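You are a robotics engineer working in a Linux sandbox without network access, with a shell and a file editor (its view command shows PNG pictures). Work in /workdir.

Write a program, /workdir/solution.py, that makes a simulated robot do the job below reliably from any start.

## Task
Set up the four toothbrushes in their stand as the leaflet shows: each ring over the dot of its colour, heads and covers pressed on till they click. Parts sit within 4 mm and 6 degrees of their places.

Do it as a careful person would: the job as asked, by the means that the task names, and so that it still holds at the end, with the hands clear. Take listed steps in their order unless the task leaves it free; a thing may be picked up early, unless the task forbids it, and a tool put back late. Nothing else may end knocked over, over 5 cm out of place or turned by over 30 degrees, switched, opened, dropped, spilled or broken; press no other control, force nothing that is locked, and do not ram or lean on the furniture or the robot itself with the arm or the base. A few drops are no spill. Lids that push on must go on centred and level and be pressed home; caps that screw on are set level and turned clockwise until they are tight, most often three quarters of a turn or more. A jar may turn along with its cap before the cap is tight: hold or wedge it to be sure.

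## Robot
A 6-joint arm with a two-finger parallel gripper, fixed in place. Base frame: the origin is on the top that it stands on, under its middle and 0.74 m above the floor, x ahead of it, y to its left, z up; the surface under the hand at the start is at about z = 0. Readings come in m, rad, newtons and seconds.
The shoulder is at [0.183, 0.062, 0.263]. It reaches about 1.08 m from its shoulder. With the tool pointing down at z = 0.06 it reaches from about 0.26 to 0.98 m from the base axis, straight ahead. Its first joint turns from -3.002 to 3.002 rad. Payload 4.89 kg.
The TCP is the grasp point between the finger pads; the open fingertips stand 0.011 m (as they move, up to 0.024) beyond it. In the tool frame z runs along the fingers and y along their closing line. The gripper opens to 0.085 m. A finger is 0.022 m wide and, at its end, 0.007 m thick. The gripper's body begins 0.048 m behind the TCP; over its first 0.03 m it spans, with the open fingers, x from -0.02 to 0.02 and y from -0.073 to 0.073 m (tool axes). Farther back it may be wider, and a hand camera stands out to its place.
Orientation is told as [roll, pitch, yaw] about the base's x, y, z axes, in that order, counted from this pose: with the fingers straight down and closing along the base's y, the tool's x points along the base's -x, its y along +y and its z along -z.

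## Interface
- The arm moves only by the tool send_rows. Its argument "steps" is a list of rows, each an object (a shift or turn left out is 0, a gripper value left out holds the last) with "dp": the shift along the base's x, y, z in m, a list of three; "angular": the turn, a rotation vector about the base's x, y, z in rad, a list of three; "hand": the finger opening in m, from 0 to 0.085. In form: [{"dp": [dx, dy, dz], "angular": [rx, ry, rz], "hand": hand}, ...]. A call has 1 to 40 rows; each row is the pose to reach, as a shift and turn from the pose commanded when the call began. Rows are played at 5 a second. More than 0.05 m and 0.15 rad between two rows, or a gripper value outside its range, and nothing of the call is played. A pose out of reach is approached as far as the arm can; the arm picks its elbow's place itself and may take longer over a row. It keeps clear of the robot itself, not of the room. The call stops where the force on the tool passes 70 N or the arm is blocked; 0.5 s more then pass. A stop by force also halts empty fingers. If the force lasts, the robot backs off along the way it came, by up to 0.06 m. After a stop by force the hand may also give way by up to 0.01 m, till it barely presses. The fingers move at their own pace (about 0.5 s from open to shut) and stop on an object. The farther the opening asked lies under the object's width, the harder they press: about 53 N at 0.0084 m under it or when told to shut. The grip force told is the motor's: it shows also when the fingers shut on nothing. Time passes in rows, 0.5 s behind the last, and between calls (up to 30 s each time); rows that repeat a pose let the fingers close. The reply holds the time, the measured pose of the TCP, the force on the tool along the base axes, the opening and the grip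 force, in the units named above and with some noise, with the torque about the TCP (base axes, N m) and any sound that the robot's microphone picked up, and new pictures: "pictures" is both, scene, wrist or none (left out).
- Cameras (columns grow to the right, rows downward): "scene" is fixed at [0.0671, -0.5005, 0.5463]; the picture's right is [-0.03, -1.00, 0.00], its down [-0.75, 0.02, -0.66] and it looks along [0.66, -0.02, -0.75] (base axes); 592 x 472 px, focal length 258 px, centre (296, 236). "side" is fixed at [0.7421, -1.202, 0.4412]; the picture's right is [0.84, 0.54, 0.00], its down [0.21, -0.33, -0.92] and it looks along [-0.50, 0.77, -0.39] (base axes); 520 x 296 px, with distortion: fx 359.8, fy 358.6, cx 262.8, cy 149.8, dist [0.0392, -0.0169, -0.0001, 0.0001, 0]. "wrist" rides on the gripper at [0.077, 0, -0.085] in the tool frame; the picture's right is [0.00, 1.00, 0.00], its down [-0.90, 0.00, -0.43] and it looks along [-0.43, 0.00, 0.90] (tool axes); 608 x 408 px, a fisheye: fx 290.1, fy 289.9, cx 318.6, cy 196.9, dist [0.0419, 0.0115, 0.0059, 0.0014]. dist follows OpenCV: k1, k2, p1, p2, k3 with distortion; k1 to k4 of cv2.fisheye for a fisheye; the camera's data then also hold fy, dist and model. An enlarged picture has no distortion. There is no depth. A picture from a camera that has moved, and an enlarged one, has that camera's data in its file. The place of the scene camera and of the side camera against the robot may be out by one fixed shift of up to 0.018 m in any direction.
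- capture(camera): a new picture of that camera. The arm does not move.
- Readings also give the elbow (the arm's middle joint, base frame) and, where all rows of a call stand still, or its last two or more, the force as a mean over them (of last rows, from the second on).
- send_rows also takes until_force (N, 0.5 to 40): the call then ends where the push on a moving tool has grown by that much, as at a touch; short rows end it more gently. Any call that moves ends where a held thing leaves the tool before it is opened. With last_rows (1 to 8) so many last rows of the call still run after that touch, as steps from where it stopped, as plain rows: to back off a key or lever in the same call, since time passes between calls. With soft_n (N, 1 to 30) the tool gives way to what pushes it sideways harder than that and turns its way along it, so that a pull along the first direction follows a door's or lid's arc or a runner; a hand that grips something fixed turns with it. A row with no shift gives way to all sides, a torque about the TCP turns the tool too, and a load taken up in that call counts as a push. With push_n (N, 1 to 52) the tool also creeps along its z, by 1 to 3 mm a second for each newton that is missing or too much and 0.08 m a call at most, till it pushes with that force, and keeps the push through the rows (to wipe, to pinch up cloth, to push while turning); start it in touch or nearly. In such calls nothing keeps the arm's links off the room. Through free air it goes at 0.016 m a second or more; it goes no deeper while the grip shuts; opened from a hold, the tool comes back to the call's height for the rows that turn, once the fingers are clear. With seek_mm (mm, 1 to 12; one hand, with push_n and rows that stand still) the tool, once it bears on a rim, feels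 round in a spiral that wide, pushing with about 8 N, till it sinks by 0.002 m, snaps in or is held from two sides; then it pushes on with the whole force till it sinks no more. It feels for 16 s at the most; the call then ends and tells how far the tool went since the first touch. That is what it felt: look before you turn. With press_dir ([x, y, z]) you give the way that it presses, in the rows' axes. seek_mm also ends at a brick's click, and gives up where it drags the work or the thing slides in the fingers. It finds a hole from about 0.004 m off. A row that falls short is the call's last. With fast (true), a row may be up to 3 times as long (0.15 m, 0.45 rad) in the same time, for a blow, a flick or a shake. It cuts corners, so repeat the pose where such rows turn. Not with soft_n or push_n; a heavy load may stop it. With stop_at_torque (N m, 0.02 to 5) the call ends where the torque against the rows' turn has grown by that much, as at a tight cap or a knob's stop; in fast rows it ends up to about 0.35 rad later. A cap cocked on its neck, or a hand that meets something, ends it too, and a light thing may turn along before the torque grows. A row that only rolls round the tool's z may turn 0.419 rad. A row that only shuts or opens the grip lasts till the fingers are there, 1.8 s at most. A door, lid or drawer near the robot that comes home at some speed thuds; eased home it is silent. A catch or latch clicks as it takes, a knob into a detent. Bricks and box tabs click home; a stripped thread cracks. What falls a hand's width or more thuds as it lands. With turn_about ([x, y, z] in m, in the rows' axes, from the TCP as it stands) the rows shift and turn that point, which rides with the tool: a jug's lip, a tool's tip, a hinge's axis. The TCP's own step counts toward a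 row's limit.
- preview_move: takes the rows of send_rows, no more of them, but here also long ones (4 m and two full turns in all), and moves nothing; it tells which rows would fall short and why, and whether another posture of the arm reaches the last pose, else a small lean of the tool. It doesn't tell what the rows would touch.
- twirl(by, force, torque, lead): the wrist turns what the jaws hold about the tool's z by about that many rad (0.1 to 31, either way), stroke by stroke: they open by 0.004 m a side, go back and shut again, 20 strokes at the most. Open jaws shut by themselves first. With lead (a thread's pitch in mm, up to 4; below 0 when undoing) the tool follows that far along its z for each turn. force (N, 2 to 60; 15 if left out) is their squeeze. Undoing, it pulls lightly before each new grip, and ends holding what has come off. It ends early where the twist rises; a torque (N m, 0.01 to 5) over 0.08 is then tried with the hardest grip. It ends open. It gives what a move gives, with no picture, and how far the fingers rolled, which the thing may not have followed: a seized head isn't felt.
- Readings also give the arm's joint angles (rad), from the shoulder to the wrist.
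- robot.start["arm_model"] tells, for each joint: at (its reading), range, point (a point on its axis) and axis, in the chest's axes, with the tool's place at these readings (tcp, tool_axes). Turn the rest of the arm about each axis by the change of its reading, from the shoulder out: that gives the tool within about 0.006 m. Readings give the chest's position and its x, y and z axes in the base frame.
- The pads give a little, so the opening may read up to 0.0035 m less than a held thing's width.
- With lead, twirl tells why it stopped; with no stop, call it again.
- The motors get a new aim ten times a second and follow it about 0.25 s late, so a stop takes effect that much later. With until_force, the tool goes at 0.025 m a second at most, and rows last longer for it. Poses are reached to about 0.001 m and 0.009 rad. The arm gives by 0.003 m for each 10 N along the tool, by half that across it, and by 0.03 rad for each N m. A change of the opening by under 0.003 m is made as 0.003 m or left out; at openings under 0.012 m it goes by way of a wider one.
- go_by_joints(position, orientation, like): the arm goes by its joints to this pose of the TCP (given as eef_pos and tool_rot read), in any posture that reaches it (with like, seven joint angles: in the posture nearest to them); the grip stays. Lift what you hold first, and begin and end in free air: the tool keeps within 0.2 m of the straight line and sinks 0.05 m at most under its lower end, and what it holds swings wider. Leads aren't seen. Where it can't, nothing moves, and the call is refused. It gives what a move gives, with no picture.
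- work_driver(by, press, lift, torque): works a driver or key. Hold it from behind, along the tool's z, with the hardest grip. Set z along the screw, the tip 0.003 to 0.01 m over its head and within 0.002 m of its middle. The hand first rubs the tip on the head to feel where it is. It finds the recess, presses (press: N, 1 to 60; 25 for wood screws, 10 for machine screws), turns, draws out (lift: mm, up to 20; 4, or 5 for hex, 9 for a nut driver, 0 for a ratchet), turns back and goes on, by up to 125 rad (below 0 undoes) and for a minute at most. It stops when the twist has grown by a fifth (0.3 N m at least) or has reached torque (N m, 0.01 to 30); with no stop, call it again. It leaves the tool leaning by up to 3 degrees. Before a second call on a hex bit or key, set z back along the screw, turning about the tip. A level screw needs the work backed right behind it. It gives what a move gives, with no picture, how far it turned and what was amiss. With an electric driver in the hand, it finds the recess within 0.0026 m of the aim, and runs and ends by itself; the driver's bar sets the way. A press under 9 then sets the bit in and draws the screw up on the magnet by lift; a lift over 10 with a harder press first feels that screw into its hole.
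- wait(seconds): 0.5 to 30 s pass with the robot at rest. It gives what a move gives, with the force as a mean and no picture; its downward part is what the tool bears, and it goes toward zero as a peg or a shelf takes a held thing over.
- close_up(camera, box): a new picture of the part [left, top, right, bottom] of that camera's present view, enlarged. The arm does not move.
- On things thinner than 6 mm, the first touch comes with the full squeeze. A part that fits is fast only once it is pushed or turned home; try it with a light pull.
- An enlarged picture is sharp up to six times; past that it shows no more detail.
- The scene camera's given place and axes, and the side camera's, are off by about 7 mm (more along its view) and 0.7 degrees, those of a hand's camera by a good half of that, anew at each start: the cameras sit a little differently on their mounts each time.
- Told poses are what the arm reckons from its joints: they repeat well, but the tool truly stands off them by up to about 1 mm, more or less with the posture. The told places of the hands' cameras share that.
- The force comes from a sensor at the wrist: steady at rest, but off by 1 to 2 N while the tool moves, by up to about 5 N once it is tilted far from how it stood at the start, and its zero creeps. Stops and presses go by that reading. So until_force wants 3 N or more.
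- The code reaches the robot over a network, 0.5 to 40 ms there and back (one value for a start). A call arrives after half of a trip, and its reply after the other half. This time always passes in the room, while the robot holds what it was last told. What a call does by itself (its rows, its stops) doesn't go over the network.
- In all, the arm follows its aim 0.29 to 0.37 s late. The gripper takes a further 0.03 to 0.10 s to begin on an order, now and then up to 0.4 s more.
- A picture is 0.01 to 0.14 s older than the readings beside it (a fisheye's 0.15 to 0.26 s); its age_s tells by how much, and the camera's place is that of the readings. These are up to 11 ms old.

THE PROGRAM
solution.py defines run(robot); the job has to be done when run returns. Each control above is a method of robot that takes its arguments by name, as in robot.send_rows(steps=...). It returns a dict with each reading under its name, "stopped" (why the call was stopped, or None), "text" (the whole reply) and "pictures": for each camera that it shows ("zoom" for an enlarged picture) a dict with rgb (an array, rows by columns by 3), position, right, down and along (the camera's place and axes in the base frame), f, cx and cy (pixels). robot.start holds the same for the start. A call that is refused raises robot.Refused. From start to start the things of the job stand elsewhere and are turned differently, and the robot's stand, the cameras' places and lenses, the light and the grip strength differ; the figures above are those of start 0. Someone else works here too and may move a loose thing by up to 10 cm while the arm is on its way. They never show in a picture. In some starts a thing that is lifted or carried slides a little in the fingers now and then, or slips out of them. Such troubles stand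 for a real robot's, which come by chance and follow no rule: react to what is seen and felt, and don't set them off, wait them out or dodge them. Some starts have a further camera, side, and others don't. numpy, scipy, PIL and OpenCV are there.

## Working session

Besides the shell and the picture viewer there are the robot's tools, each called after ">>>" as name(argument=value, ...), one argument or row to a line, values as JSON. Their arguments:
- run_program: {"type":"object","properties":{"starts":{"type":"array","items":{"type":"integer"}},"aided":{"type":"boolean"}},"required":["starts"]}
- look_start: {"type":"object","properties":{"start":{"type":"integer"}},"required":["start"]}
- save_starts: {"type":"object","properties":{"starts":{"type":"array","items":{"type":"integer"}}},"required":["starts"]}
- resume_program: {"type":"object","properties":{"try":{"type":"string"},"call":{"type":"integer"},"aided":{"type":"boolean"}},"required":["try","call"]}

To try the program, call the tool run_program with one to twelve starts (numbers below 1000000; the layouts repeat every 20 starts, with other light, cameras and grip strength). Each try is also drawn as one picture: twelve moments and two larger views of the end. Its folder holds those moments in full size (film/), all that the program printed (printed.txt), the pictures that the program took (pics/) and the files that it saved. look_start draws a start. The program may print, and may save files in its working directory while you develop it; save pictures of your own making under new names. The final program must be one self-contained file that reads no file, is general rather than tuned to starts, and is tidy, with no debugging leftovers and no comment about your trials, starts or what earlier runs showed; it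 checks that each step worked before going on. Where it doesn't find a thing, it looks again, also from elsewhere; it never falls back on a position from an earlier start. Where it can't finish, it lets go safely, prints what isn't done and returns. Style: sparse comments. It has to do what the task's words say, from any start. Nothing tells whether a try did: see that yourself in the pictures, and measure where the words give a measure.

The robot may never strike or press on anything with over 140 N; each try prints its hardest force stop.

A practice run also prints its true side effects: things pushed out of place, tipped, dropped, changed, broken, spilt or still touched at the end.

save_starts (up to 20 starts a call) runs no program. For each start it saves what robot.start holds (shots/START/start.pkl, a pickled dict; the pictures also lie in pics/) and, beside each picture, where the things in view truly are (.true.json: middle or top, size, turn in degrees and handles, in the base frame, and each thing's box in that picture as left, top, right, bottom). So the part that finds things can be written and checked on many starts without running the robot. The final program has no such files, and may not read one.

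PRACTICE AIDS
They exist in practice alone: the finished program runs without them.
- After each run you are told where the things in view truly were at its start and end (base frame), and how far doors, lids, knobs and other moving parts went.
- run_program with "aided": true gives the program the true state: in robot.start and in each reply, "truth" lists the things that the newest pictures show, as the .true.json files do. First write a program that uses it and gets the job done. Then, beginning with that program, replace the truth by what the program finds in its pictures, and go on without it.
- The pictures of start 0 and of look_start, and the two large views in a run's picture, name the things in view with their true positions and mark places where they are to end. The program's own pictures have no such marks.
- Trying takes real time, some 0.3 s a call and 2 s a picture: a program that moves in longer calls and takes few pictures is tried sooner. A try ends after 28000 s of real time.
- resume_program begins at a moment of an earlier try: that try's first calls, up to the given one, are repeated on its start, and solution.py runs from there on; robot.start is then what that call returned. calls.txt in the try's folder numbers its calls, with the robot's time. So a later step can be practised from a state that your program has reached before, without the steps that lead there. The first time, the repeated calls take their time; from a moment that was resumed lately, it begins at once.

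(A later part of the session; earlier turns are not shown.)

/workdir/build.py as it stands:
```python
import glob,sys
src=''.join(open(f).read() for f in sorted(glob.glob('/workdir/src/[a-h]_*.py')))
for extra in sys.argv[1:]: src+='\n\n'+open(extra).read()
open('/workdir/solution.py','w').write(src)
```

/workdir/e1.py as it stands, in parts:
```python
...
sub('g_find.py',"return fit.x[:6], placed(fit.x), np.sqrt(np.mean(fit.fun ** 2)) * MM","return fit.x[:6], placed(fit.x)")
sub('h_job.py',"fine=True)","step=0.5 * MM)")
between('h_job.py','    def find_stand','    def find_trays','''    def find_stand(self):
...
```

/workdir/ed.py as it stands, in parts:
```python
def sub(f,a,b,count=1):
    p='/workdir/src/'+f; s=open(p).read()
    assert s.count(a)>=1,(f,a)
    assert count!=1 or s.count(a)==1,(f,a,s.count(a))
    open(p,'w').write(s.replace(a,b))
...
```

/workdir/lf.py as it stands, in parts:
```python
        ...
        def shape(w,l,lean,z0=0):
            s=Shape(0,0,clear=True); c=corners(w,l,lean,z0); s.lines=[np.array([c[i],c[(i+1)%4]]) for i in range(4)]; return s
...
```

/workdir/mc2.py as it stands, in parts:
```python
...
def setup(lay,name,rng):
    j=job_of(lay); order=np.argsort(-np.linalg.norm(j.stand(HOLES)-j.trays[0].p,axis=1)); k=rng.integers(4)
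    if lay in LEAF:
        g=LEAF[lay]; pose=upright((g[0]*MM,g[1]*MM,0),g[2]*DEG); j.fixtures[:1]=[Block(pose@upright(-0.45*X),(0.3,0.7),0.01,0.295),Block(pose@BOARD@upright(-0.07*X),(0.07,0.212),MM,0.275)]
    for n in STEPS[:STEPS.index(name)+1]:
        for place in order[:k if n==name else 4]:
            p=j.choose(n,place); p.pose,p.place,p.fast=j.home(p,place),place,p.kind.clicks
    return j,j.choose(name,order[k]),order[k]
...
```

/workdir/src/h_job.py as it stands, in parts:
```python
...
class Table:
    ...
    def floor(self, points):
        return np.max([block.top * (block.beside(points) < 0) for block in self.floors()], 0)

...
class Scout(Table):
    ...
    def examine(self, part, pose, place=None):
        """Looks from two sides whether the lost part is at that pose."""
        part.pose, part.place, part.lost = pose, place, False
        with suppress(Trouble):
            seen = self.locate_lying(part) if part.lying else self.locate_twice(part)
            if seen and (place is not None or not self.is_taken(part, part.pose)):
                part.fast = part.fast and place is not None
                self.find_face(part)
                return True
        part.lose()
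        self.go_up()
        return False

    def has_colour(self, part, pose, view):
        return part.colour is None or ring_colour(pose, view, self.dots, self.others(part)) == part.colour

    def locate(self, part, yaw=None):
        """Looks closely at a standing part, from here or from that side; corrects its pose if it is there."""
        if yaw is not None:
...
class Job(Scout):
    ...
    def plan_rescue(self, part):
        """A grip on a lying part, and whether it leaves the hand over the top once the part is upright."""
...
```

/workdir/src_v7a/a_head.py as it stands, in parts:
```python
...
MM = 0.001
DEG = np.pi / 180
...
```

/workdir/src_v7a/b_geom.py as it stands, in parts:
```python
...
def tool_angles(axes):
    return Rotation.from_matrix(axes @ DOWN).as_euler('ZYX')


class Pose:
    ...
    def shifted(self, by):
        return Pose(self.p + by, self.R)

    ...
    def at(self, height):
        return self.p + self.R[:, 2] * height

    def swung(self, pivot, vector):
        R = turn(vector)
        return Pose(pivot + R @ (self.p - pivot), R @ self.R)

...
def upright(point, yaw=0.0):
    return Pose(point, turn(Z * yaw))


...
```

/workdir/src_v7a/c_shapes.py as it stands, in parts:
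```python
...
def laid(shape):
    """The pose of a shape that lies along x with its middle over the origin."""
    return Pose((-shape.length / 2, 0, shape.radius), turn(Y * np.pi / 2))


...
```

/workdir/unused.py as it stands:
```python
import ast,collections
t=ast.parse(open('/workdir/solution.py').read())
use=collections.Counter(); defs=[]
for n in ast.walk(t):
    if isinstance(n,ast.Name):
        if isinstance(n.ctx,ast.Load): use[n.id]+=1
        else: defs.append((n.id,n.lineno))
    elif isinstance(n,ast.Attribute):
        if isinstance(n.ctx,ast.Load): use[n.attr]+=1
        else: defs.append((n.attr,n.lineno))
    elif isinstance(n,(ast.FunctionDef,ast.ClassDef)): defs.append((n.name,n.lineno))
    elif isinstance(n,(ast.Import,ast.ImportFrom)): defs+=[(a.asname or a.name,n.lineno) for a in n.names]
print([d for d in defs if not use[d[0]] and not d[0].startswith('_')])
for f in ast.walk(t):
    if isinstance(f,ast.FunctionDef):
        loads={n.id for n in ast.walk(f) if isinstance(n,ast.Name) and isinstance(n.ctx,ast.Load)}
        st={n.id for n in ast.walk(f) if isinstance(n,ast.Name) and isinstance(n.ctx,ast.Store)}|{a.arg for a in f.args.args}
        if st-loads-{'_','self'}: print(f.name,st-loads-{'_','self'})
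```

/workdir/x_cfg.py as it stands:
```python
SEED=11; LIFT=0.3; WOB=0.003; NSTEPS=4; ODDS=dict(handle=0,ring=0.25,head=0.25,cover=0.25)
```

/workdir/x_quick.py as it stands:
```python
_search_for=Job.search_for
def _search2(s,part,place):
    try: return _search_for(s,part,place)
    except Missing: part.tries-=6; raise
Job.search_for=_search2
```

```bash
cd /workdir && awk '$1>=293 && $1<=545' runs/056_start18/trace.txt | grep -v "rows\|picture\|fit tray\|fit_slab\|fit stand\|candidates\|> review\|find_rings\|= \[ 33\|= \['\|locate handle\|fit handle\|button\|check_handle\|fit ring.*tilt 0)" | cut -c1-165 | head -120
```

```text
293       ! Trouble('the fingers met something on the way down')
293      ! Trouble('the fingers met something on the way down')
293     ! Trouble('the fingers met something on the way down')
293    > recover pinkring 1 the fingers met something on the way down
302       = True
302    > fit_on pinkring 1
302     > confirm pinkring
302      > locate_lying pinkring
306       fit ring [ 512.  -649.4    8.4] yaw 118.3 tilt 89.7 share 0.54 | err [ 0.1 -0.9 -0.6] yaw -120.7 (tilt 90)
306       fit ring [ 516.3 -641.9    9.1] yaw 51.3 tilt 93.8 share 0.60 | err [ 0.3 -0.5 -0.2] yaw 172.3 (tilt 90)
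306       fit ring [ 512.1 -649.4    8.5] yaw -148.9 tilt 91.0 share 0.52 | err [ 0.2 -0.8 -0.6] yaw -27.9 (tilt 90)
306       = True
306     > stand_up pinkring
306      > plan_rescue pinkring
306       = (<<run_path>.Pose object at 0x7f208bf87110>, np.False_)
308      > grasp pinkring
311      > park False
312       > plan_rescue pinkring
312        = (<<run_path>.Pose object at 0x7f2089270830>, np.True_)
316       > release
319      > confirm pinkring
319       > locate_lying pinkring
323        fit ring [ 512.1 -648.5    8.1] yaw -116.2 tilt 91.4 share 0.56 | err [ 0.1  0.2 -1. ] yaw 2.8 (tilt 90)
323        fit ring [ 516.2 -641.2    7.9] yaw -122.6 tilt 88.6 share 0.58 | err [ 0.1  0.2 -1. ] yaw -3.6 (tilt 90)
323        fit ring [ 512.1 -648.5    8.1] yaw -116.2 tilt 91.5 share 0.56 | err [ 0.1  0.2 -1. ] yaw 2.8 (tilt 90)
323        = True
323      > plan_rescue pinkring
323       = (<<run_path>.Pose object at 0x7f2089298950>, np.False_)
325      > grasp pinkring
328      > park False
329       > plan_rescue pinkring
329        = (<<run_path>.Pose object at 0x7f20892c0c50>, np.True_)
333       > release
336      > confirm pinkring
336       > locate_lying pinkring
340        fit ring [ 513.3 -647.8    8. ] yaw 53.8 tilt 86.7 share 0.59 | err [ 0.3 -0.1 -0.8] yaw 173.8 (tilt 90)
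340        fit ring [ 517.3 -640.5    8.4] yaw 66.5 tilt 93.4 share 0.56 | err [ 0.3 -0.1 -0.8] yaw -173.5 (tilt 90)
340        fit ring [ 513.3 -647.7    7.9] yaw 54.0 tilt 86.6 share 0.57 | err [ 0.3 -0.1 -0.8] yaw 174.0 (tilt 90)
340        = True
340      > plan_rescue pinkring
340       = (<<run_path>.Pose object at 0x7f208935fb30>, np.False_)
342      > grasp pinkring
345      > park False
346       > plan_rescue pinkring
346        = (<<run_path>.Pose object at 0x7f2089275310>, np.True_)
350       > release
353      > confirm pinkring
353       > locate_lying pinkring
357        fit ring [ 511.3 -649.5    8.8] yaw -99.8 tilt 91.1 share 0.54 | err [-0.6  0.1 -0.2] yaw 21.2 (tilt 90)
357        fit ring [ 515.5 -642.4    8.6] yaw -141.5 tilt 88.8 share 0.54 | err [-0.6  0.1 -0.3] yaw -20.5 (tilt 90)
357        fit ring [ 511.3 -649.5    8.8] yaw -100.0 tilt 91.1 share 0.55 | err [-0.6  0.1 -0.2] yaw 21.0 (tilt 90)
357        = True
357      ! Trouble('it could not be stood up')
357     ! Trouble('it could not be stood up')
357    > recover pinkring 1 it could not be stood up
366       = True
366    > fit_on pinkring 1
366     > confirm pinkring
366      > locate_lying pinkring
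370       fit ring [ 511.4 -649.5    8.3] yaw -101.3 tilt 91.2 share 0.55 | err [-0.4  0.1 -0.8] yaw 19.7 (tilt 90)
370       fit ring [ 515.9 -642.     8.4] yaw 66.2 tilt 93.5 share 0.61 | err [-0.2  0.4 -0.8] yaw -172.8 (tilt 90)
370       fit ring [ 515.9 -642.     8.4] yaw 66.1 tilt 93.5 share 0.62 | err [-0.2  0.4 -0.8] yaw -172.9 (tilt 90)
370       = True
370     > stand_up pinkring
370      > plan_rescue pinkring
370       = (<<run_path>.Pose object at 0x7f2089237fb0>, np.False_)
372      > grasp pinkring
375      > park False
376       > plan_rescue pinkring
376        = (<<run_path>.Pose object at 0x7f2089266210>, np.True_)
380       > release
383      > confirm pinkring
383       > locate_lying pinkring
387        fit ring [ 515.3 -642.     8.3] yaw -151.8 tilt 89.6 share 0.52 | err [-0.8 -0.6 -0.7] yaw -31.8 (tilt 90)
387        fit ring [ 511.2 -649.2    8.4] yaw -84.7 tilt 90.4 share 0.53 | err [-0.8 -0.6 -0.7] yaw 35.3 (tilt 90)
387        fit ring [ 511.1 -649.2    8.4] yaw -85.7 tilt 90.4 share 0.52 | err [-0.8 -0.6 -0.7] yaw 34.3 (tilt 90)
387        = True
387      > plan_rescue pinkring
387       = (<<run_path>.Pose object at 0x7f2089136ab0>, np.False_)
390      > grasp pinkring
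393      > park False
394       > plan_rescue pinkring
394        = (<<run_path>.Pose object at 0x7f208914f950>, np.True_)
398       > release
401      > confirm pinkring
401       > locate_lying pinkring
405        fit ring [ 512.5 -647.6    7.7] yaw 58.7 tilt 86.7 share 0.59 | err [ 0.4  0.  -1. ] yaw 178.7 (tilt 90)
405        fit ring [ 516.4 -640.3    8.3] yaw 63.6 tilt 93.3 share 0.60 | err [ 0.4  0.  -1. ] yaw -176.4 (tilt 90)
405        fit ring [ 512.5 -647.6    7.7] yaw 58.8 tilt 86.7 share 0.59 | err [ 0.4  0.  -1. ] yaw 178.8 (tilt 90)
405        = True
405      > plan_rescue pinkring
405       = (<<run_path>.Pose object at 0x7f20893c1010>, np.False_)
407      > grasp pinkring
410      > park False
411       > plan_rescue pinkring
411        = (<<run_path>.Pose object at 0x7f2089150170>, np.True_)
415       > release
418      > confirm pinkring
418       > locate_lying pinkring
422        fit ring [ 512.1 -648.8    7.8] yaw 57.8 tilt 86.6 share 0.60 | err [ 0.2 -0.2 -1. ] yaw 178.8 (tilt 90)
422        fit ring [ 516.3 -641.6    8.3] yaw 61.6 tilt 93.4 share 0.58 | err [ 0.2 -0.2 -1. ] yaw -177.4 (tilt 90)
422        fit ring [ 512.1 -648.8    7.8] yaw 57.8 tilt 86.6 share 0.60 | err [ 0.2 -0.2 -1. ] yaw 178.8 (tilt 90)
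422        = True
422      ! Trouble('it could not be stood up')
422     ! Trouble('it could not be stood up')
422    > recover pinkring 1 it could not be stood up
431       = True
431    > fit_on pinkring 1
431     > confirm pinkring
431      > locate_lying pinkring
435       fit ring [ 512.1 -648.7    8.3] yaw 57.1 tilt 86.3 share 0.56 | err [ 0.1 -0.1 -0.4] yaw 178.1 (tilt 90)
435       fit ring [ 516.2 -641.6    8.9] yaw 60.7 tilt 93.9 share 0.56 | err [ 0.1 -0.2 -0.4] yaw -178.3 (tilt 90)
435       fit ring [ 516.2 -641.6    8.9] yaw 60.7 tilt 93.9 share 0.55 | err [ 0.1 -0.1 -0.4] yaw -178.3 (tilt 90)
435       = True
435     > stand_up pinkring
435      > plan_rescue pinkring
435       = (<<run_path>.Pose object at 0x7f2089186cf0>, np.False_)
437      > grasp pinkring
440      > park False
441       > plan_rescue pinkring
```

```bash
cd /workdir && cat > d4.py <<'E'
from mc2 import *
rng=np.random.default_rng(1); j,part,place=setup(18,'ring',rng)
for dz in (0,-0.5,-1,-1.5):
    out=[]
    for yaw in (60,240):
        for tilt in (0,3.5,-3.5):
            p=upright((0.514,-0.645,dz*MM),yaw*DEG)@laid(part.shape); part.pose=p.swung(p.at(0.00415),p.R[:,1]*tilt*DEG)
            tool,st=j.plan_rescue(part); out.append((int(st),round(tool_angles(tool.R)[1]/DEG)))
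    print(dz,out)
E
python3 d4.py; awk '$1>=545 && $1<=700' runs/056_start18/trace.txt | grep -v "picture\|fit tray\|fit_slab\|fit stand\|candidates\|> review\|find_rings\|= \[ 33\|= \['\|locate handle\|button\|check_handle\|fit stem" | cut -c1-165 | head -130
```

```text
0 [(1, 54), (1, 54), (1, 54), (1, 45), (1, 45), (1, 45)]
-0.5 [(0, -30), (0, 30), (1, 54), (1, -38), (0, -38), (1, 45)]
-1 [(0, 22), (0, -22), (0, 22), (1, -38), (0, 38), (1, -38)]
-1.5 [(0, -30), (0, 22), (0, 22), (1, 38), (0, 22), (1, -38)]
545       NEW sonic brush head [ 379. -273.   37.] 81.0 0
545       . 4 rows [ 391.8 -352.2  147.5] F [-0.4  1.5 -1.2] w 18.7  
545       ! Dropped('test drop')
545      ! Dropped('test drop')
545     ! Dropped('test drop')
545    > recover head 3 test drop
546     . 3 rows [ 391.8 -352.1  147.5] F [-0.4  1.5 -1. ] w 23.8  
547     . 3 rows [ 392.1 -352.2  242. ] F [-0.6  1.2 -1.5] w 23.8  
548      . 23 rows [ 377.4 -536.1  253.5] F [-0.5  1.6 -1.3] w 84.6  
549      . 4 rows [ 376.7 -543.4  253.6] F [-0.8  1.6 -1. ] w 84.6  
551      . 6 rows [ 375.3 -741.6  239.5] F [-0.1  1.4 -1.4] w 84.6  
552      . 2 rows [ 375.1 -741.4  230.1] F [-0.7  1.2 -0.6] w 84.6  
554      . 20 rows [ 376.  -161.4  230.5] F [-0.3  1.2 -0.9] w 84.6  
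556       . 20 rows [ 425.4 -538.8  231.8] F [-0.3  0.4 -0.8] w 84.6  
557       . 4 rows [ 425.2 -538.5  207.1] F [-0.5  0.5 -0.2] w 84.6  
558       fit handle [ 423.9 -529.3    7.4] yaw -79.9 tilt 0.0 share 0.69 | err [-0.1 -0.3 -1.1] yaw 0.1 (tilt 0)
558       = True
558    > fit_on head 3
558     > search_for head 3
559      . 1 rows [ 425.5 -538.4  230.9] F [-0.1  0.3 -1.7] w 84.6  
559      > examine head
559       > locate_twice head
559        > locate head 0.5000
560         . 13 rows [ 382.9 -356.9  158.7] F [-0.1  0.9 -1.1] w 84.6  
561         fit head [ 396.5 -355.4    0. ] yaw -23.5 tilt 0.1 share 0.09 | err [ 17.5 -82.5  -4.3] yaw -14.5 (tilt 0)
561         fit head [ 396.5 -355.4    0. ] yaw -23.5 tilt 0.1 share 0.09 | err [ 17.5 -82.5  -4.3] yaw -14.5 (tilt 0)
561         fit head [ 396.5 -355.4    0. ] yaw -27.8 tilt 0.1 share 0.09 | err [ 17.5 -82.5  -4.2] yaw -18.8 (tilt 0)
561         fit head [ 395.8 -354.8    0. ] yaw -177.4 tilt 0.2 share 0.10 | err [ 16.9 -81.8  -4.2] yaw -168.4 (tilt 0)
561         fit head [ 395.8 -354.8    0. ] yaw -175.0 tilt 0.2 share 0.09 | err [ 16.9 -81.9  -4.2] yaw -166.0 (tilt 0)
561         fit head [ 395.8 -354.8    0. ] yaw -178.3 tilt 0.2 share 0.09 | err [ 16.9 -81.8  -4.2] yaw -169.3 (tilt 0)
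561         fit head [ 394.1 -354.2    2. ] yaw -26.6 tilt 17.0 share 0.09 | err [  8.1 -74.7  -3.7] yaw -17.6 (tilt 0)
561         fit head [ 394.1 -354.2    2. ] yaw -26.6 tilt 17.0 share 0.10 | err [  8.1 -74.7  -3.7] yaw -17.6 (tilt 0)
561         fit head [ 394.1 -354.2    2. ] yaw -26.6 tilt 17.0 share 0.09 | err [  8.1 -74.7  -3.7] yaw -17.6 (tilt 0)
561         = False
561        > locate head -1.2000
562         . 16 rows [ 388.4 -342.7  159.4] F [ 0.3  1.6 -0.6] w 84.6  
563         fit head [ 394.  -360.1    0. ] yaw -20.9 tilt 0.2 share 0.10 | err [ 15.1 -87.2  -4.2] yaw -11.9 (tilt 0)
563         fit head [ 394.  -360.1    0. ] yaw -20.4 tilt 0.1 share 0.11 | err [ 15.1 -87.2  -4.2] yaw -11.4 (tilt 0)
563         fit head [ 394.  -359.8    0. ] yaw -25.5 tilt 0.1 share 0.08 | err [ 15.  -86.8  -4.2] yaw -16.5 (tilt 0)
563         fit head [ 396.9 -359.4    0. ] yaw -159.6 tilt 0.1 share 0.11 | err [ 17.9 -86.4  -4.2] yaw -150.6 (tilt 0)
563         fit head [ 396.9 -359.4    0. ] yaw -159.7 tilt 0.1 share 0.11 | err [ 17.9 -86.4  -4.2] yaw -150.7 (tilt 0)
563         fit head [ 396.7 -359.     0. ] yaw -159.5 tilt 0.2 share 0.10 | err [ 17.8 -86.   -4.2] yaw -150.5 (tilt 0)
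563         fit head [ 395.3 -350.9    1.8] yaw -31.8 tilt 16.1 share 0.11 | err [ 10.2 -84.6  -3.7] yaw -22.8 (tilt 0)
563         fit head [ 395.2 -351.1    1.8] yaw -31.9 tilt 16.0 share 0.11 | err [ 10.  -84.7  -3.7] yaw -22.9 (tilt 0)
563         fit head [ 395.3 -350.9    1.8] yaw -31.8 tilt 16.1 share 0.11 | err [ 10.2 -84.6  -3.7] yaw -22.8 (tilt 0)
563         = False
563        = False
564       . 2 rows [ 388.2 -342.1  231.1] F [ 0.8  1.1 -0.9] w 84.6  
564       = False
564      > find_leaflet
565       . 18 rows [ 156.2 -451.8  318.5] F [ 0.2  1.2 -1.6] w 84.6  
566       fit leaflet [ 105.2 -541.1    0. ] yaw 1.3 tilt 0.0 share 0.85 
566       fit leaflet [ 105.2 -541.1    0. ] yaw 1.3 tilt 0.0 share 0.85 
567      . 9 rows [ 433.1 -421.5  243.3] F [-1.   1.1 -1.2] w 84.6  
568      . 4 rows [ 433.6 -422.5  219. ] F [-0.5  1.2 -1.1] w 84.6  
570      . 7 rows [ 433.  -281.7  232.1] F [-1.   0.9 -1.3] w 84.6  
571      . 3 rows [ 432.9 -282.1  218.7] F [-0.7  1.8 -0.8] w 84.6  
572      > examine head
572       > locate_twice head
572        > locate head 0.5000
573         . 10 rows [ 369.6 -278.4  163.9] F [-0.3  0.7 -0.7] w 84.6  
574         fit head [ 377.8 -273.8    4.4] yaw -8.5 tilt 0.4 share 0.64 | err [-1.  -0.7  0.2] yaw 0.5 (tilt 0)
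574         fit head [ 377.8 -273.8    4.4] yaw -8.5 tilt 0.4 share 0.64 | err [-1.  -0.7  0.2] yaw 0.5 (tilt 0)
574         fit head [ 377.8 -273.8    4.4] yaw -8.5 tilt 0.4 share 0.64 | err [-1.  -0.7  0.2] yaw 0.5 (tilt 0)
574         = True
574        > locate head -1.2000
575         . 16 rows [ 374.5 -265.   163.1] F [ 0.2  0.9 -0.7] w 84.6  
576         fit head [ 377.9 -272.7    4.4] yaw -8.8 tilt 0.4 share 0.68 | err [-1.   0.1  0.2] yaw 0.2 (tilt 0)
576         fit head [ 377.9 -272.7    4.4] yaw -8.8 tilt 0.4 share 0.68 | err [-1.   0.1  0.2] yaw 0.2 (tilt 0)
576         fit head [ 377.9 -272.7    4.4] yaw -8.8 tilt 0.4 share 0.69 | err [-1.   0.1  0.2] yaw 0.2 (tilt 0)
576         = True
576        = True
576       = True
576     > pick head
576      > plan_grip head
576       = grip [-1.6  6.  34.8] [105.  22.   0.]
577      . 25 rows [ 377.8 -267.2  116.7] F [ 0.4  1.7 -0.6] w 24.2  
578      . 4 rows [ 377.7 -266.8  110.5] F [ 0.4  1.8 -0.6] w 24.2  
578      > confirm head
578       > locate head
579        fit head [ 378.3 -273.7    4.4] yaw -8.8 tilt 0.1 share 0.68 | err [-0.7 -0.7  0.2] yaw 0.2 (tilt 0)
579        fit head [ 378.3 -273.7    4.4] yaw -8.8 tilt 0.1 share 0.68 | err [-0.7 -0.7  0.2] yaw 0.2 (tilt 0)
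579        fit head [ 378.3 -273.7    4.4] yaw -8.8 tilt 0.1 share 0.68 | err [-0.7 -0.7  0.2] yaw 0.2 (tilt 0)
579        = True
579      > grasp head
580       . 1 rows [ 377.8 -266.8  110.5] F [ 0.4  1.7 -0.7] w 24.2  
581       . 16 rows [ 377.5 -267.7   39.9] F [ 0.1  1.7 -1. ] w 24.2  
582       . 3 rows [ 377.5 -267.5   40. ] F [0.2 1.  2.3] w 13.3  
582     > put head 3
583      . 6 rows [ 377.5 -267.7  110.8] F [ 0.4  1.2 -1.2] w 13.3  
583      > carry head 3
583       > best_turn head
583        = 0.0000
584       . 13 rows [ 429.1 -527.6  218.2] F [-0.3  1.4 -1.3] w 13.3  
585       > see_held 
585        fit head [ 421.4 -528.1  183.4] yaw -65.3 tilt 0.2 share 0.37 | err [-2.7  2.   1.1] yaw 15.7 (tilt 2)
585        fit head [ 421.4 -528.   183.2] yaw -65.3 tilt 0.2 share 0.37 | err [-2.5  2.1  0.9] yaw 15.7 (tilt 2)
585        fit head [ 422.2 -528.4  182.5] yaw -70.5 tilt 0.2 share 0.35 | err [-1.9  1.7  0.2] yaw 10.5 (tilt 2)
585        fit head [ 423.1 -529.3  183.5] yaw -80.8 tilt 0.5 share 0.45 | err [-1.   1.   1.2] yaw 0.2 (tilt 2)
585        fit head [ 423.1 -529.3  183.5] yaw -80.8 tilt 0.5 share 0.45 | err [-1.   1.   1.2] yaw 0.2 (tilt 2)
585        fit head [ 422.2 -529.2  185. ] yaw -82.2 tilt 0.4 share 0.44 | err [-2.   0.9  2.7] yaw -1.2 (tilt 2)
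585        fit head [ 419.3 -530.9  183.8] yaw -80.9 tilt 3.8 share 0.53 | err [-2.8  0.2  1.5] yaw 0.1 (tilt 2)
585        fit head [ 419.4 -530.5  183.9] yaw -80.8 tilt 3.6 share 0.50 | err [-2.8  0.4  1.5] yaw 0.2 (tilt 2)
585        fit head [ 419.  -531.   185.8] yaw -81.1 tilt 3.2 share 0.52 | err [-3.6  0.1  3.5] yaw -0.1 (tilt 2)
585        = 0.0063
585       > see_target head 3 
585        fit handle [ 423.7 -529.1    7.4] yaw -80.3 tilt 0.1 share 0.68 | err [-0.3 -0.2 -1.1] yaw -0.3 (tilt 0)
585        = [-0.1  1.1  0. ]
585       > best_turn head
585        = 0.0000
586       . 4 rows [ 431.6 -528.9  223.3] F [-0.2  1.2 -2.1] w 13.3  
587       > see_held 
587        fit head [ 423.8 -531.2  187.7] yaw -81.6 tilt 0.2 share 0.53 | err [-3.1 -0.1  0.5] yaw 0.4 (tilt 4)
587        fit head [ 423.8 -531.2  187.7] yaw -81.6 tilt 0.2 share 0.53 | err [-3.1 -0.1  0.5] yaw 0.4 (tilt 4)
587        fit head [ 423.8 -531.2  187.7] yaw -81.7 tilt 0.2 share 0.53 | err [-3.1 -0.1  0.5] yaw 0.3 (tilt 4)
587        = 0.0008
587       > see_target head 3 
587        fit handle [ 423.7 -529.4    7.4] yaw -80.3 tilt 0.0 share 0.64 | err [-0.3 -0.4 -1.1] yaw -0.3 (tilt 0)
587        = [-0.2  1.   0. ]
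587       = [ 423.7 -529.4  134.4] yaw -81.4 tilt 0.0
587      > enter head
588       . 3 rows [ 432.  -526.8  191.8] F [-0.2  0.7 -0.5] w 13.3  
589       . 2 rows [ 430.8 -527.2  192.8] F [-0.5  1.3 -1.3] w 13.3  
590       . 2 rows [ 431.8 -527.2  191.6] F [-0.6  1.4 -1.3] w 13.3  
591       . 2 rows [ 432.  -528.   191.3] F [-1.5  1.5 11.1] w 13.3  
592       . 1 rows [ 430.9 -527.7  192.1] F [-0.7  1.  -1.8] w 13.3  
592       = False
592      > carry head 3
592       > best_turn head
592        = 0.0000
```

```bash
cd /workdir && cat > /tmp/e.py <<'E'
from ed import *
sub('h_job.py','''            return False
        part.pose = pose
        return True

    def confirm''','''            return False
        middle = pose.at(part.shape.length / 2)
        sunk = self.floor(middle) + part.shape.radius - max(pose.p[2], middle[2])
        part.pose = pose.shifted(Z * np.clip(sunk, 0, 2 * MM))
        return True

    def confirm''')
E
PYTHONPATH=/workdir python3 /tmp/e.py && python3 build.py dbg.py x_cfg.py x_drop.py x_quick.py && python3 -c "import solution" && echo built
```

```text
built
```

>>> run_program(
  starts=[18,16,1,3,7,14],
  aided=true,
)

```text
start 18: the program ran to its end; ended at 692 s after 425 calls; force stops 0; side effects: none; picture: runs/057_start18/film.png
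truly, at the start (base frame, m): toothbrush stand middle [0.335, -0.543, 0.018], turned 9.0 degrees; toothbrush handle middle [0.297, -0.83, 0.078], turned 90.0 degrees; blue marker ring middle [0.357, -0.684, 0.008], turned -16.0 degrees; toothbrush handle middle [0.297, -0.77, 0.078], turned 90.0 degrees; pink marker ring middle [0.373, -0.83, 0.008], turned 90.0 degrees; toothbrush handle middle [0.297, -0.71, 0.078], turned 90.0 degrees; green marker ring middle [0.373, -0.65, 0.008], turned 90.0 degrees; toothbrush handle middle [0.297, -0.65, 0.078], turned 90.0 degrees; orange marker ring middle [0.465, -0.726, 0.004], turned 68.0 degrees; sonic brush head middle [0.374, -0.25, 0.037], turned 90.0 degrees; travel cover middle [0.297, -0.25, 0.047], turned 90.0 degrees; sonic brush head middle [0.374, -0.19, 0.037], turned 90.0 degrees; travel cover middle [0.297, -0.19, 0.047], turned 90.0 degrees; sonic brush head middle [0.374, -0.13, 0.037], turned 90.0 degrees; travel cover middle [0.297, -0.13, 0.047], turned 90.0 degrees; sonic brush head middle [0.374, -0.07, 0.037], turned 90.0 degrees
truly, at the end (base frame, m): toothbrush stand middle [0.335, -0.543, 0.018], turned 9.0 degrees; toothbrush handle middle [0.305, -0.547, 0.082], turned 8.0 degrees; blue marker ring middle [0.247, -0.556, 0.13], turned 174.0 degrees; toothbrush handle middle [0.365, -0.538, 0.082], turned 8.0 degrees; pink marker ring middle [0.305, -0.547, 0.13], turned -5.0 degrees; toothbrush handle middle [0.246, -0.557, 0.082], turned 9.0 degrees; green marker ring middle [0.365, -0.538, 0.13], turned 9.0 degrees; toothbrush handle middle [0.425, -0.53, 0.082], turned 7.0 degrees; orange marker ring middle [0.425, -0.529, 0.13], turned -63.0 degrees; sonic brush head middle [0.425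, -0.53, 0.168], turned 8.0 degrees; travel cover middle [0.425, -0.53, 0.163], turned -2.0 degrees; sonic brush head middle [0.247, -0.557, 0.168], turned 9.0 degrees; travel cover middle [0.246, -0.557, 0.163], turned -72.0 degrees; sonic brush head middle [0.365, -0.539, 0.168], turned 9.0 degrees; travel cover middle [0.365, -0.538, 0.163], turned -21.0 degrees; sonic brush head middle [0.305, -0.548, 0.168], turned 9.0 degrees
real 756 s, cpu 37 s, pictures 98

start 16: the program ran to its end; ended at 1159 s after 613 calls; force stops 0; side effects: none; picture: runs/057_start16/film.png
truly, at the start (base frame, m): toothbrush stand middle [0.335, -0.499, 0.018], turned -58.0 degrees; toothbrush handle middle [0.301, -0.885, 0.078], turned 92.0 degrees; blue marker ring middle [0.425, -0.806, 0.004], turned -82.0 degrees; toothbrush handle middle [0.299, -0.825, 0.078], turned 92.0 degrees; pink marker ring middle [0.377, -0.882, 0.008], turned 92.0 degrees; toothbrush handle middle [0.296, -0.765, 0.078], turned 92.0 degrees; green marker ring middle [0.37, -0.702, 0.008], turned 92.0 degrees; toothbrush handle middle [0.294, -0.705, 0.078], turned 92.0 degrees; orange marker ring middle [0.453, -0.765, 0.004], turned 176.0 degrees; sonic brush head middle [0.374, -0.3, 0.037], turned 90.0 degrees; travel cover middle [0.297, -0.3, 0.047], turned 90.0 degrees; sonic brush head middle [0.374, -0.24, 0.037], turned 90.0 degrees; travel cover middle [0.297, -0.24, 0.047], turned 90.0 degrees; sonic brush head middle [0.374, -0.18, 0.037], turned 90.0 degrees; travel cover middle [0.297, -0.18, 0.047], turned 90.0 degrees; sonic brush head middle [0.374, -0.12, 0.037], turned 90.0 degrees
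truly, at the end (base frame, m): toothbrush stand middle [0.335, -0.499, 0.018], turned -58.0 degrees; toothbrush handle middle [0.384, -0.575, 0.082], turned -59.0 degrees; blue marker ring middle [0.287, -0.423, 0.13], turned -152.0 degrees; toothbrush handle middle [0.351, -0.524, 0.082], turned -58.0 degrees; pink marker ring middle [0.318, -0.474, 0.13], turned -56.0 degrees; toothbrush handle middle [0.319, -0.474, 0.082], turned -58.0 degrees; green marker ring middle [0.351, -0.524, 0.13], turned -100.0 degrees; toothbrush handle middle [0.288, -0.423, 0.082], turned -57.0 degrees; orange marker ring middle [0.384, -0.575, 0.13], turned -156.0 degrees; sonic brush head middle [0.287, -0.423, 0.168], turned -56.0 degrees; travel cover middle [0.288, -0.423, 0.163], turned -68.0 degrees; sonic brush head middle [0.318, -0.474, 0.168], turned -58.0 degrees; travel cover middle [0.319, -0.474, 0.163], turned -148.0 degrees; sonic brush head middle [0.351, -0.524, 0.168], turned -58.0 degrees; travel cover middle [0.351, -0.524, 0.163], turned -58.0 degrees; sonic brush head middle [0.383, -0.575, 0.168], turned -58.0 degrees
real 1232 s, cpu 144 s, pictures 153

start 1: the program ran to its end; ended at 1010 s after 554 calls; force stops 0; side effects: none; picture: runs/057_start1/film.png
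truly, at the start (base frame, m): toothbrush stand middle [0.238, -0.542, 0.018], turned 73.0 degrees; toothbrush handle middle [0.197, -0.93, 0.078], turned 90.0 degrees; blue marker ring middle [0.243, -0.785, 0.008], turned -2.0 degrees; toothbrush handle middle [0.197, -0.87, 0.078], turned 90.0 degrees; pink marker ring middle [0.273, -0.93, 0.008], turned 90.0 degrees; toothbrush handle middle [0.197, -0.81, 0.078], turned 90.0 degrees; green marker ring middle [0.273, -0.75, 0.008], turned 90.0 degrees; toothbrush handle middle [0.197, -0.75, 0.078], turned 90.0 degrees; orange marker ring middle [0.339, -0.781, 0.004], turned -108.0 degrees; sonic brush head middle [0.268, -0.352, 0.037], turned 84.0 degrees; travel cover middle [0.191, -0.343, 0.047], turned 84.0 degrees; sonic brush head middle [0.274, -0.292, 0.037], turned 84.0 degrees; travel cover middle [0.198, -0.284, 0.047], turned 84.0 degrees; sonic brush head middle [0.281, -0.232, 0.037], turned 84.0 degrees; travel cover middle [0.204, -0.224, 0.047], turned 84.0 degrees; sonic brush head middle [0.287, -0.173, 0.037], turned 84.0 degrees
truly, at the end (base frame, m): toothbrush stand middle [0.238, -0.542, 0.018], turned 73.0 degrees; toothbrush handle middle [0.21, -0.628, 0.082], turned 71.0 degrees; blue marker ring middle [0.21, -0.628, 0.13], turned -33.0 degrees; toothbrush handle middle [0.228, -0.571, 0.082], turned 72.0 degrees; pink marker ring middle [0.228, -0.571, 0.13], turned 113.0 degrees; toothbrush handle middle [0.246, -0.513, 0.082], turned 72.0 degrees; green marker ring middle [0.246, -0.513, 0.13], turned 97.0 degrees; toothbrush handle middle [0.264, -0.456, 0.082], turned 72.0 degrees; orange marker ring middle [0.264, -0.456, 0.13], turned 155.0 degrees; sonic brush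 head middle [0.265, -0.456, 0.168], turned 73.0 degrees; travel cover middle [0.264, -0.456, 0.163], turned 33.0 degrees; sonic brush head middle [0.246, -0.513, 0.168], turned 72.0 degrees; travel cover middle [0.246, -0.513, 0.163], turned 111.0 degrees; sonic brush head middle [0.229, -0.571, 0.168], turned 72.0 degrees; travel cover middle [0.228, -0.571, 0.163], turned 43.0 degrees; sonic brush head middle [0.211, -0.628, 0.168], turned 73.0 degrees
real 1051 s, cpu 110 s, pictures 140

start 3: the program ran to its end; ended at 727 s after 442 calls; force stops 0; side effects: none; picture: runs/057_start3/film.png
truly, at the start (base frame, m): toothbrush stand middle [0.357, -0.539, 0.018], turned 174.0 degrees; toothbrush handle middle [0.31, -0.85, 0.078], turned 97.0 degrees; blue marker ring middle [0.498, -0.742, 0.004], turned 157.0 degrees; toothbrush handle middle [0.302, -0.79, 0.078], turned 97.0 degrees; pink marker ring middle [0.385, -0.841, 0.008], turned 97.0 degrees; toothbrush handle middle [0.295, -0.731, 0.078], turned 97.0 degrees; green marker ring middle [0.363, -0.662, 0.008], turned 97.0 degrees; toothbrush handle middle [0.288, -0.671, 0.078], turned 97.0 degrees; orange marker ring middle [0.461, -0.805, 0.004], turned 15.0 degrees; sonic brush head middle [0.374, -0.3, 0.037], turned 90.0 degrees; travel cover middle [0.297, -0.3, 0.047], turned 90.0 degrees; sonic brush head middle [0.374, -0.24, 0.037], turned 90.0 degrees; travel cover middle [0.297, -0.24, 0.047], turned 90.0 degrees; sonic brush head middle [0.374, -0.18, 0.037], turned 90.0 degrees; travel cover middle [0.297, -0.18, 0.047], turned 90.0 degrees; sonic brush head middle [0.374, -0.12, 0.037], turned 90.0 degrees
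truly, at the end (base frame, m): toothbrush stand middle [0.357, -0.539, 0.018], turned 174.0 degrees; toothbrush handle middle [0.386, -0.543, 0.082], turned 173.0 degrees; blue marker ring middle [0.446, -0.55, 0.13], turned -171.0 degrees; toothbrush handle middle [0.328, -0.536, 0.082], turned 172.0 degrees; pink marker ring middle [0.386, -0.542, 0.13], turned -69.0 degrees; toothbrush handle middle [0.446, -0.549, 0.082], turned 175.0 degrees; green marker ring middle [0.328, -0.536, 0.13], turned 141.0 degrees; toothbrush handle middle [0.267, -0.529, 0.082], turned 175.0 degrees; orange marker ring middle [0.268, -0.53, 0.13], turned -168.0 degrees; sonic brush head middle [0.267, -0.529, 0.168], turned 174.0 degrees; travel cover middle [0.267, -0.529, 0.163], turned 93.0 degrees; sonic brush head middle [0.446, -0.549, 0.168], turned 174.0 degrees; travel cover middle [0.446, -0.549, 0.163], turned 93.0 degrees; sonic brush head middle [0.328, -0.535, 0.168], turned 174.0 degrees; travel cover middle [0.328, -0.536, 0.163], turned 80.0 degrees; sonic brush head middle [0.386, -0.542, 0.168], turned 174.0 degrees
real 806 s, cpu 61 s, pictures 112

start 7: the program ran to its end; ended at 1195 s after 577 calls; force stops 0; side effects: none; picture: runs/057_start7/film.png
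truly, at the start (base frame, m): toothbrush stand middle [0.356, -0.527, 0.018], turned 50.0 degrees; toothbrush handle middle [0.297, -0.93, 0.078], turned 90.0 degrees; blue marker ring middle [0.354, -0.869, 0.008], turned -48.0 degrees; toothbrush handle middle [0.297, -0.87, 0.078], turned 90.0 degrees; pink marker ring middle [0.373, -0.93, 0.008], turned 90.0 degrees; toothbrush handle middle [0.297, -0.81, 0.078], turned 90.0 degrees; green marker ring middle [0.373, -0.75, 0.008], turned 90.0 degrees; toothbrush handle middle [0.297, -0.75, 0.078], turned 90.0 degrees; orange marker ring middle [0.445, -0.79, 0.004], turned -145.0 degrees; sonic brush head middle [0.374, -0.35, 0.037], turned 90.0 degrees; travel cover middle [0.297, -0.35, 0.047], turned 90.0 degrees; sonic brush head middle [0.374, -0.29, 0.037], turned 90.0 degrees; travel cover middle [0.297, -0.29, 0.047], turned 90.0 degrees; sonic brush head middle [0.374, -0.23, 0.037], turned 90.0 degrees; travel cover middle [0.297, -0.23, 0.047], turned 90.0 degrees; sonic brush head middle [0.374, -0.17, 0.037], turned 90.0 degrees
truly, at the end (base frame, m): toothbrush stand middle [0.356, -0.527, 0.018], turned 50.0 degrees; toothbrush handle middle [0.297, -0.596, 0.082], turned 49.0 degrees; blue marker ring middle [0.297, -0.597, 0.13], turned 51.0 degrees; toothbrush handle middle [0.336, -0.55, 0.082], turned 50.0 degrees; pink marker ring middle [0.337, -0.549, 0.13], turned 51.0 degrees; toothbrush handle middle [0.375, -0.504, 0.082], turned 50.0 degrees; green marker ring middle [0.375, -0.504, 0.13], turned 80.0 degrees; toothbrush handle middle [0.413, -0.459, 0.082], turned 50.0 degrees; orange marker ring middle [0.413, -0.459, 0.13], turned -123.0 degrees; sonic brush head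 middle [0.414, -0.459, 0.168], turned 50.0 degrees; travel cover middle [0.413, -0.459, 0.163], turned -90.0 degrees; sonic brush head middle [0.376, -0.504, 0.168], turned 49.0 degrees; travel cover middle [0.375, -0.504, 0.163], turned -41.0 degrees; sonic brush head middle [0.337, -0.55, 0.168], turned 49.0 degrees; travel cover middle [0.336, -0.55, 0.163], turned 180.0 degrees; sonic brush head middle [0.298, -0.597, 0.168], turned 48.0 degrees
real 1363 s, cpu 301 s, pictures 148

start 14: the program ran to its end; ended at 1018 s after 524 calls; force stops 0; side effects: none; picture: runs/057_start14/film.png
truly, at the start (base frame, m): toothbrush stand middle [0.398, -0.538, 0.018], turned 124.0 degrees; toothbrush handle middle [0.297, -0.93, 0.078], turned 90.0 degrees; blue marker ring middle [0.456, -0.835, 0.004], turned -123.0 degrees; toothbrush handle middle [0.297, -0.87, 0.078], turned 90.0 degrees; pink marker ring middle [0.373, -0.93, 0.008], turned 90.0 degrees; toothbrush handle middle [0.297, -0.81, 0.078], turned 90.0 degrees; green marker ring middle [0.373, -0.75, 0.008], turned 90.0 degrees; toothbrush handle middle [0.297, -0.75, 0.078], turned 90.0 degrees; orange marker ring middle [0.389, -0.792, 0.008], turned 148.0 degrees; sonic brush head middle [0.374, -0.35, 0.037], turned 90.0 degrees; travel cover middle [0.297, -0.35, 0.047], turned 90.0 degrees; sonic brush head middle [0.374, -0.29, 0.037], turned 90.0 degrees; travel cover middle [0.297, -0.29, 0.047], turned 90.0 degrees; sonic brush head middle [0.374, -0.23, 0.037], turned 90.0 degrees; travel cover middle [0.297, -0.23, 0.047], turned 90.0 degrees; sonic brush head middle [0.374, -0.17, 0.037], turned 90.0 degrees
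truly, at the end (base frame, m): toothbrush stand middle [0.398, -0.538, 0.018], turned 124.0 degrees; toothbrush handle middle [0.449, -0.613, 0.082], turned 123.0 degrees; blue marker ring middle [0.449, -0.614, 0.13], turned -140.0 degrees; toothbrush handle middle [0.414, -0.563, 0.082], turned 123.0 degrees; pink marker ring middle [0.414, -0.564, 0.13], turned 72.0 degrees; toothbrush handle middle [0.382, -0.514, 0.082], turned 123.0 degrees; green marker ring middle [0.382, -0.514, 0.13], turned 144.0 degrees; toothbrush handle middle [0.347, -0.464, 0.082], turned 123.0 degrees; orange marker ring middle [0.348, -0.464, 0.13], turned 162.0 degrees; sonic brush head middle [0.348, -0.464, 0.168], turned 124.0 degrees; travel cover middle [0.347, -0.464, 0.163], turned 43.0 degrees; sonic brush head middle [0.382, -0.513, 0.168], turned 124.0 degrees; travel cover middle [0.382, -0.514, 0.163], turned 119.0 degrees; sonic brush head middle [0.415, -0.563, 0.168], turned 124.0 degrees; travel cover middle [0.414, -0.563, 0.163], turned -120.0 degrees; sonic brush head middle [0.449, -0.613, 0.168], turned 124.0 degrees
real 1140 s, cpu 183 s, pictures 131
```

```bash
cd /workdir; python3 summ.py 057 | cut -c1-170 | grep -v "test drop"; python3 build.py && python3 -c "import solution" && awk 'length>120' solution.py | wc -l; grep -n -i "truth\|debug\|pickle\|open(\|trial \|start [0-9]\|earlier run" solution.py; python3 unused.py; rm -rf src_v7; cp -r src src_v7; cp solution.py solution_v7_plain.py; md5sum solution.py; wc solution.py
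```

```text
== 057_start1
110 [greenring 2] LET GO ring row 2 [ 273.8 -752.8   69.7]
165 [bluering 0] Trouble('it is not where it was')
225 [head 2] LET GO head row 3 [ 274.2 -294.8   93.8]
262 [head 2] HemmedIn('there is no way to take hold of it')
340 [head 1] LET GO head row 4 [ 280.7 -229.7  107.3]
406 [head 0] slid 0.0033
454 [cover 2] LET GO cover row 3 [ 387.  -313.2  123.8]
   greenring 2: fit_on×2 review×1
   bluering 0: fit_on×2 review×1
   head 2: fit_on×3 review×2 search_for×1 stand_up×2 park×2
   head 1: fit_on×2 review×1 search_for×1
   cover 2: fit_on×2 review×1 search_for×1
== 057_start3
94 [orangering 3] LET GO ring row 13 [ 301.5 -572.4  198.8]
380 [cover 1] LET GO cover row 5 [ 343.7 -330.4  218. ]
   orangering 3: fit_on×2 carry×2 review×1 search_for×1
   cover 1: fit_on×2 carry×2 review×1 search_for×1
== 057_start7
30 [handle 3] Dropped('it slipped out of the fingers')
74 [handle 2] slid 0.0034
126 [orangering 3] slid 0.0036
181 [bluering 0] LET GO ring row 6 [ 297.9 -652.9  200.9]
287 [head 1] LET GO head row 3 [ 371.4 -227.    94.5]
360 [cover 3] LET GO cover row 4 [ 355.4 -402.8  276.1]
   handle 3: fit_on×2 review×1 search_for×1
   bluering 0: fit_on×2 carry×2 review×1 search_for×1
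   head 1: fit_on×2 review×1 search_for×1
   cover 3: fit_on×2 carry×2 review×1 search_for×1 stand_up×1 park×1
== 057_start14
45 [handle 2] Dropped('it slipped out of the fingers')
270 [head 0] LET GO head row 9 [ 422.3 -465.3  254.5]
384 [cover 1] LET GO cover row 5 [ 344.2 -362.9  303.4]
   handle 2: fit_on×2 review×1 search_for×1
   head 0: fit_on×2 carry×2 review×1 search_for×1
   cover 1: fit_on×2 carry×2 review×1 search_for×1 stand_up×1 park×2
== 057_start16
104 [bluering 0] LET GO ring row 19 [ 321.8 -526.9  199.8]
203 [orangering 3] Trouble('it is not where it was')
223 [orangering 3] LET GO ring row 9 [ 393.3 -624.8  196.6]
280 [head 0] LET GO head row 22 [ 302.5 -400.4  207.1]
370 [head 2] LET GO head row 11 [ 363.  -346.4  166.3]
440 [head 2] slid 0.0049
   bluering 0: fit_on×2 carry×2 review×1 search_for×1
   orangering 3: fit_on×3 review×2 carry×2 search_for×1
   head 0: fit_on×2 carry×2 review×1 search_for×1
   head 2: fit_on×2 carry×2 review×1 search_for×1 stand_up×1 park×2
== 057_start18
138 [greenring 2] LET GO ring row 2 [ 373.2 -647.6   69.9]
381 [cover 1] LET GO cover row 15 [ 307.  -549.3  306.3]
   greenring 2: fit_on×2 review×1
   cover 1: fit_on×2 review×1 search_for×1
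0
1261:    def is_open(self, point):
1302:        fits = [refine(shape, pose, views, spread) for pose, _ in found if self.is_open(pose.at(shape.length / 2))]
[('run', 1940)]
3f66389e34153d57d52ba5757a335eeb  solution.py
 1947 11515 96424 solution.py
```

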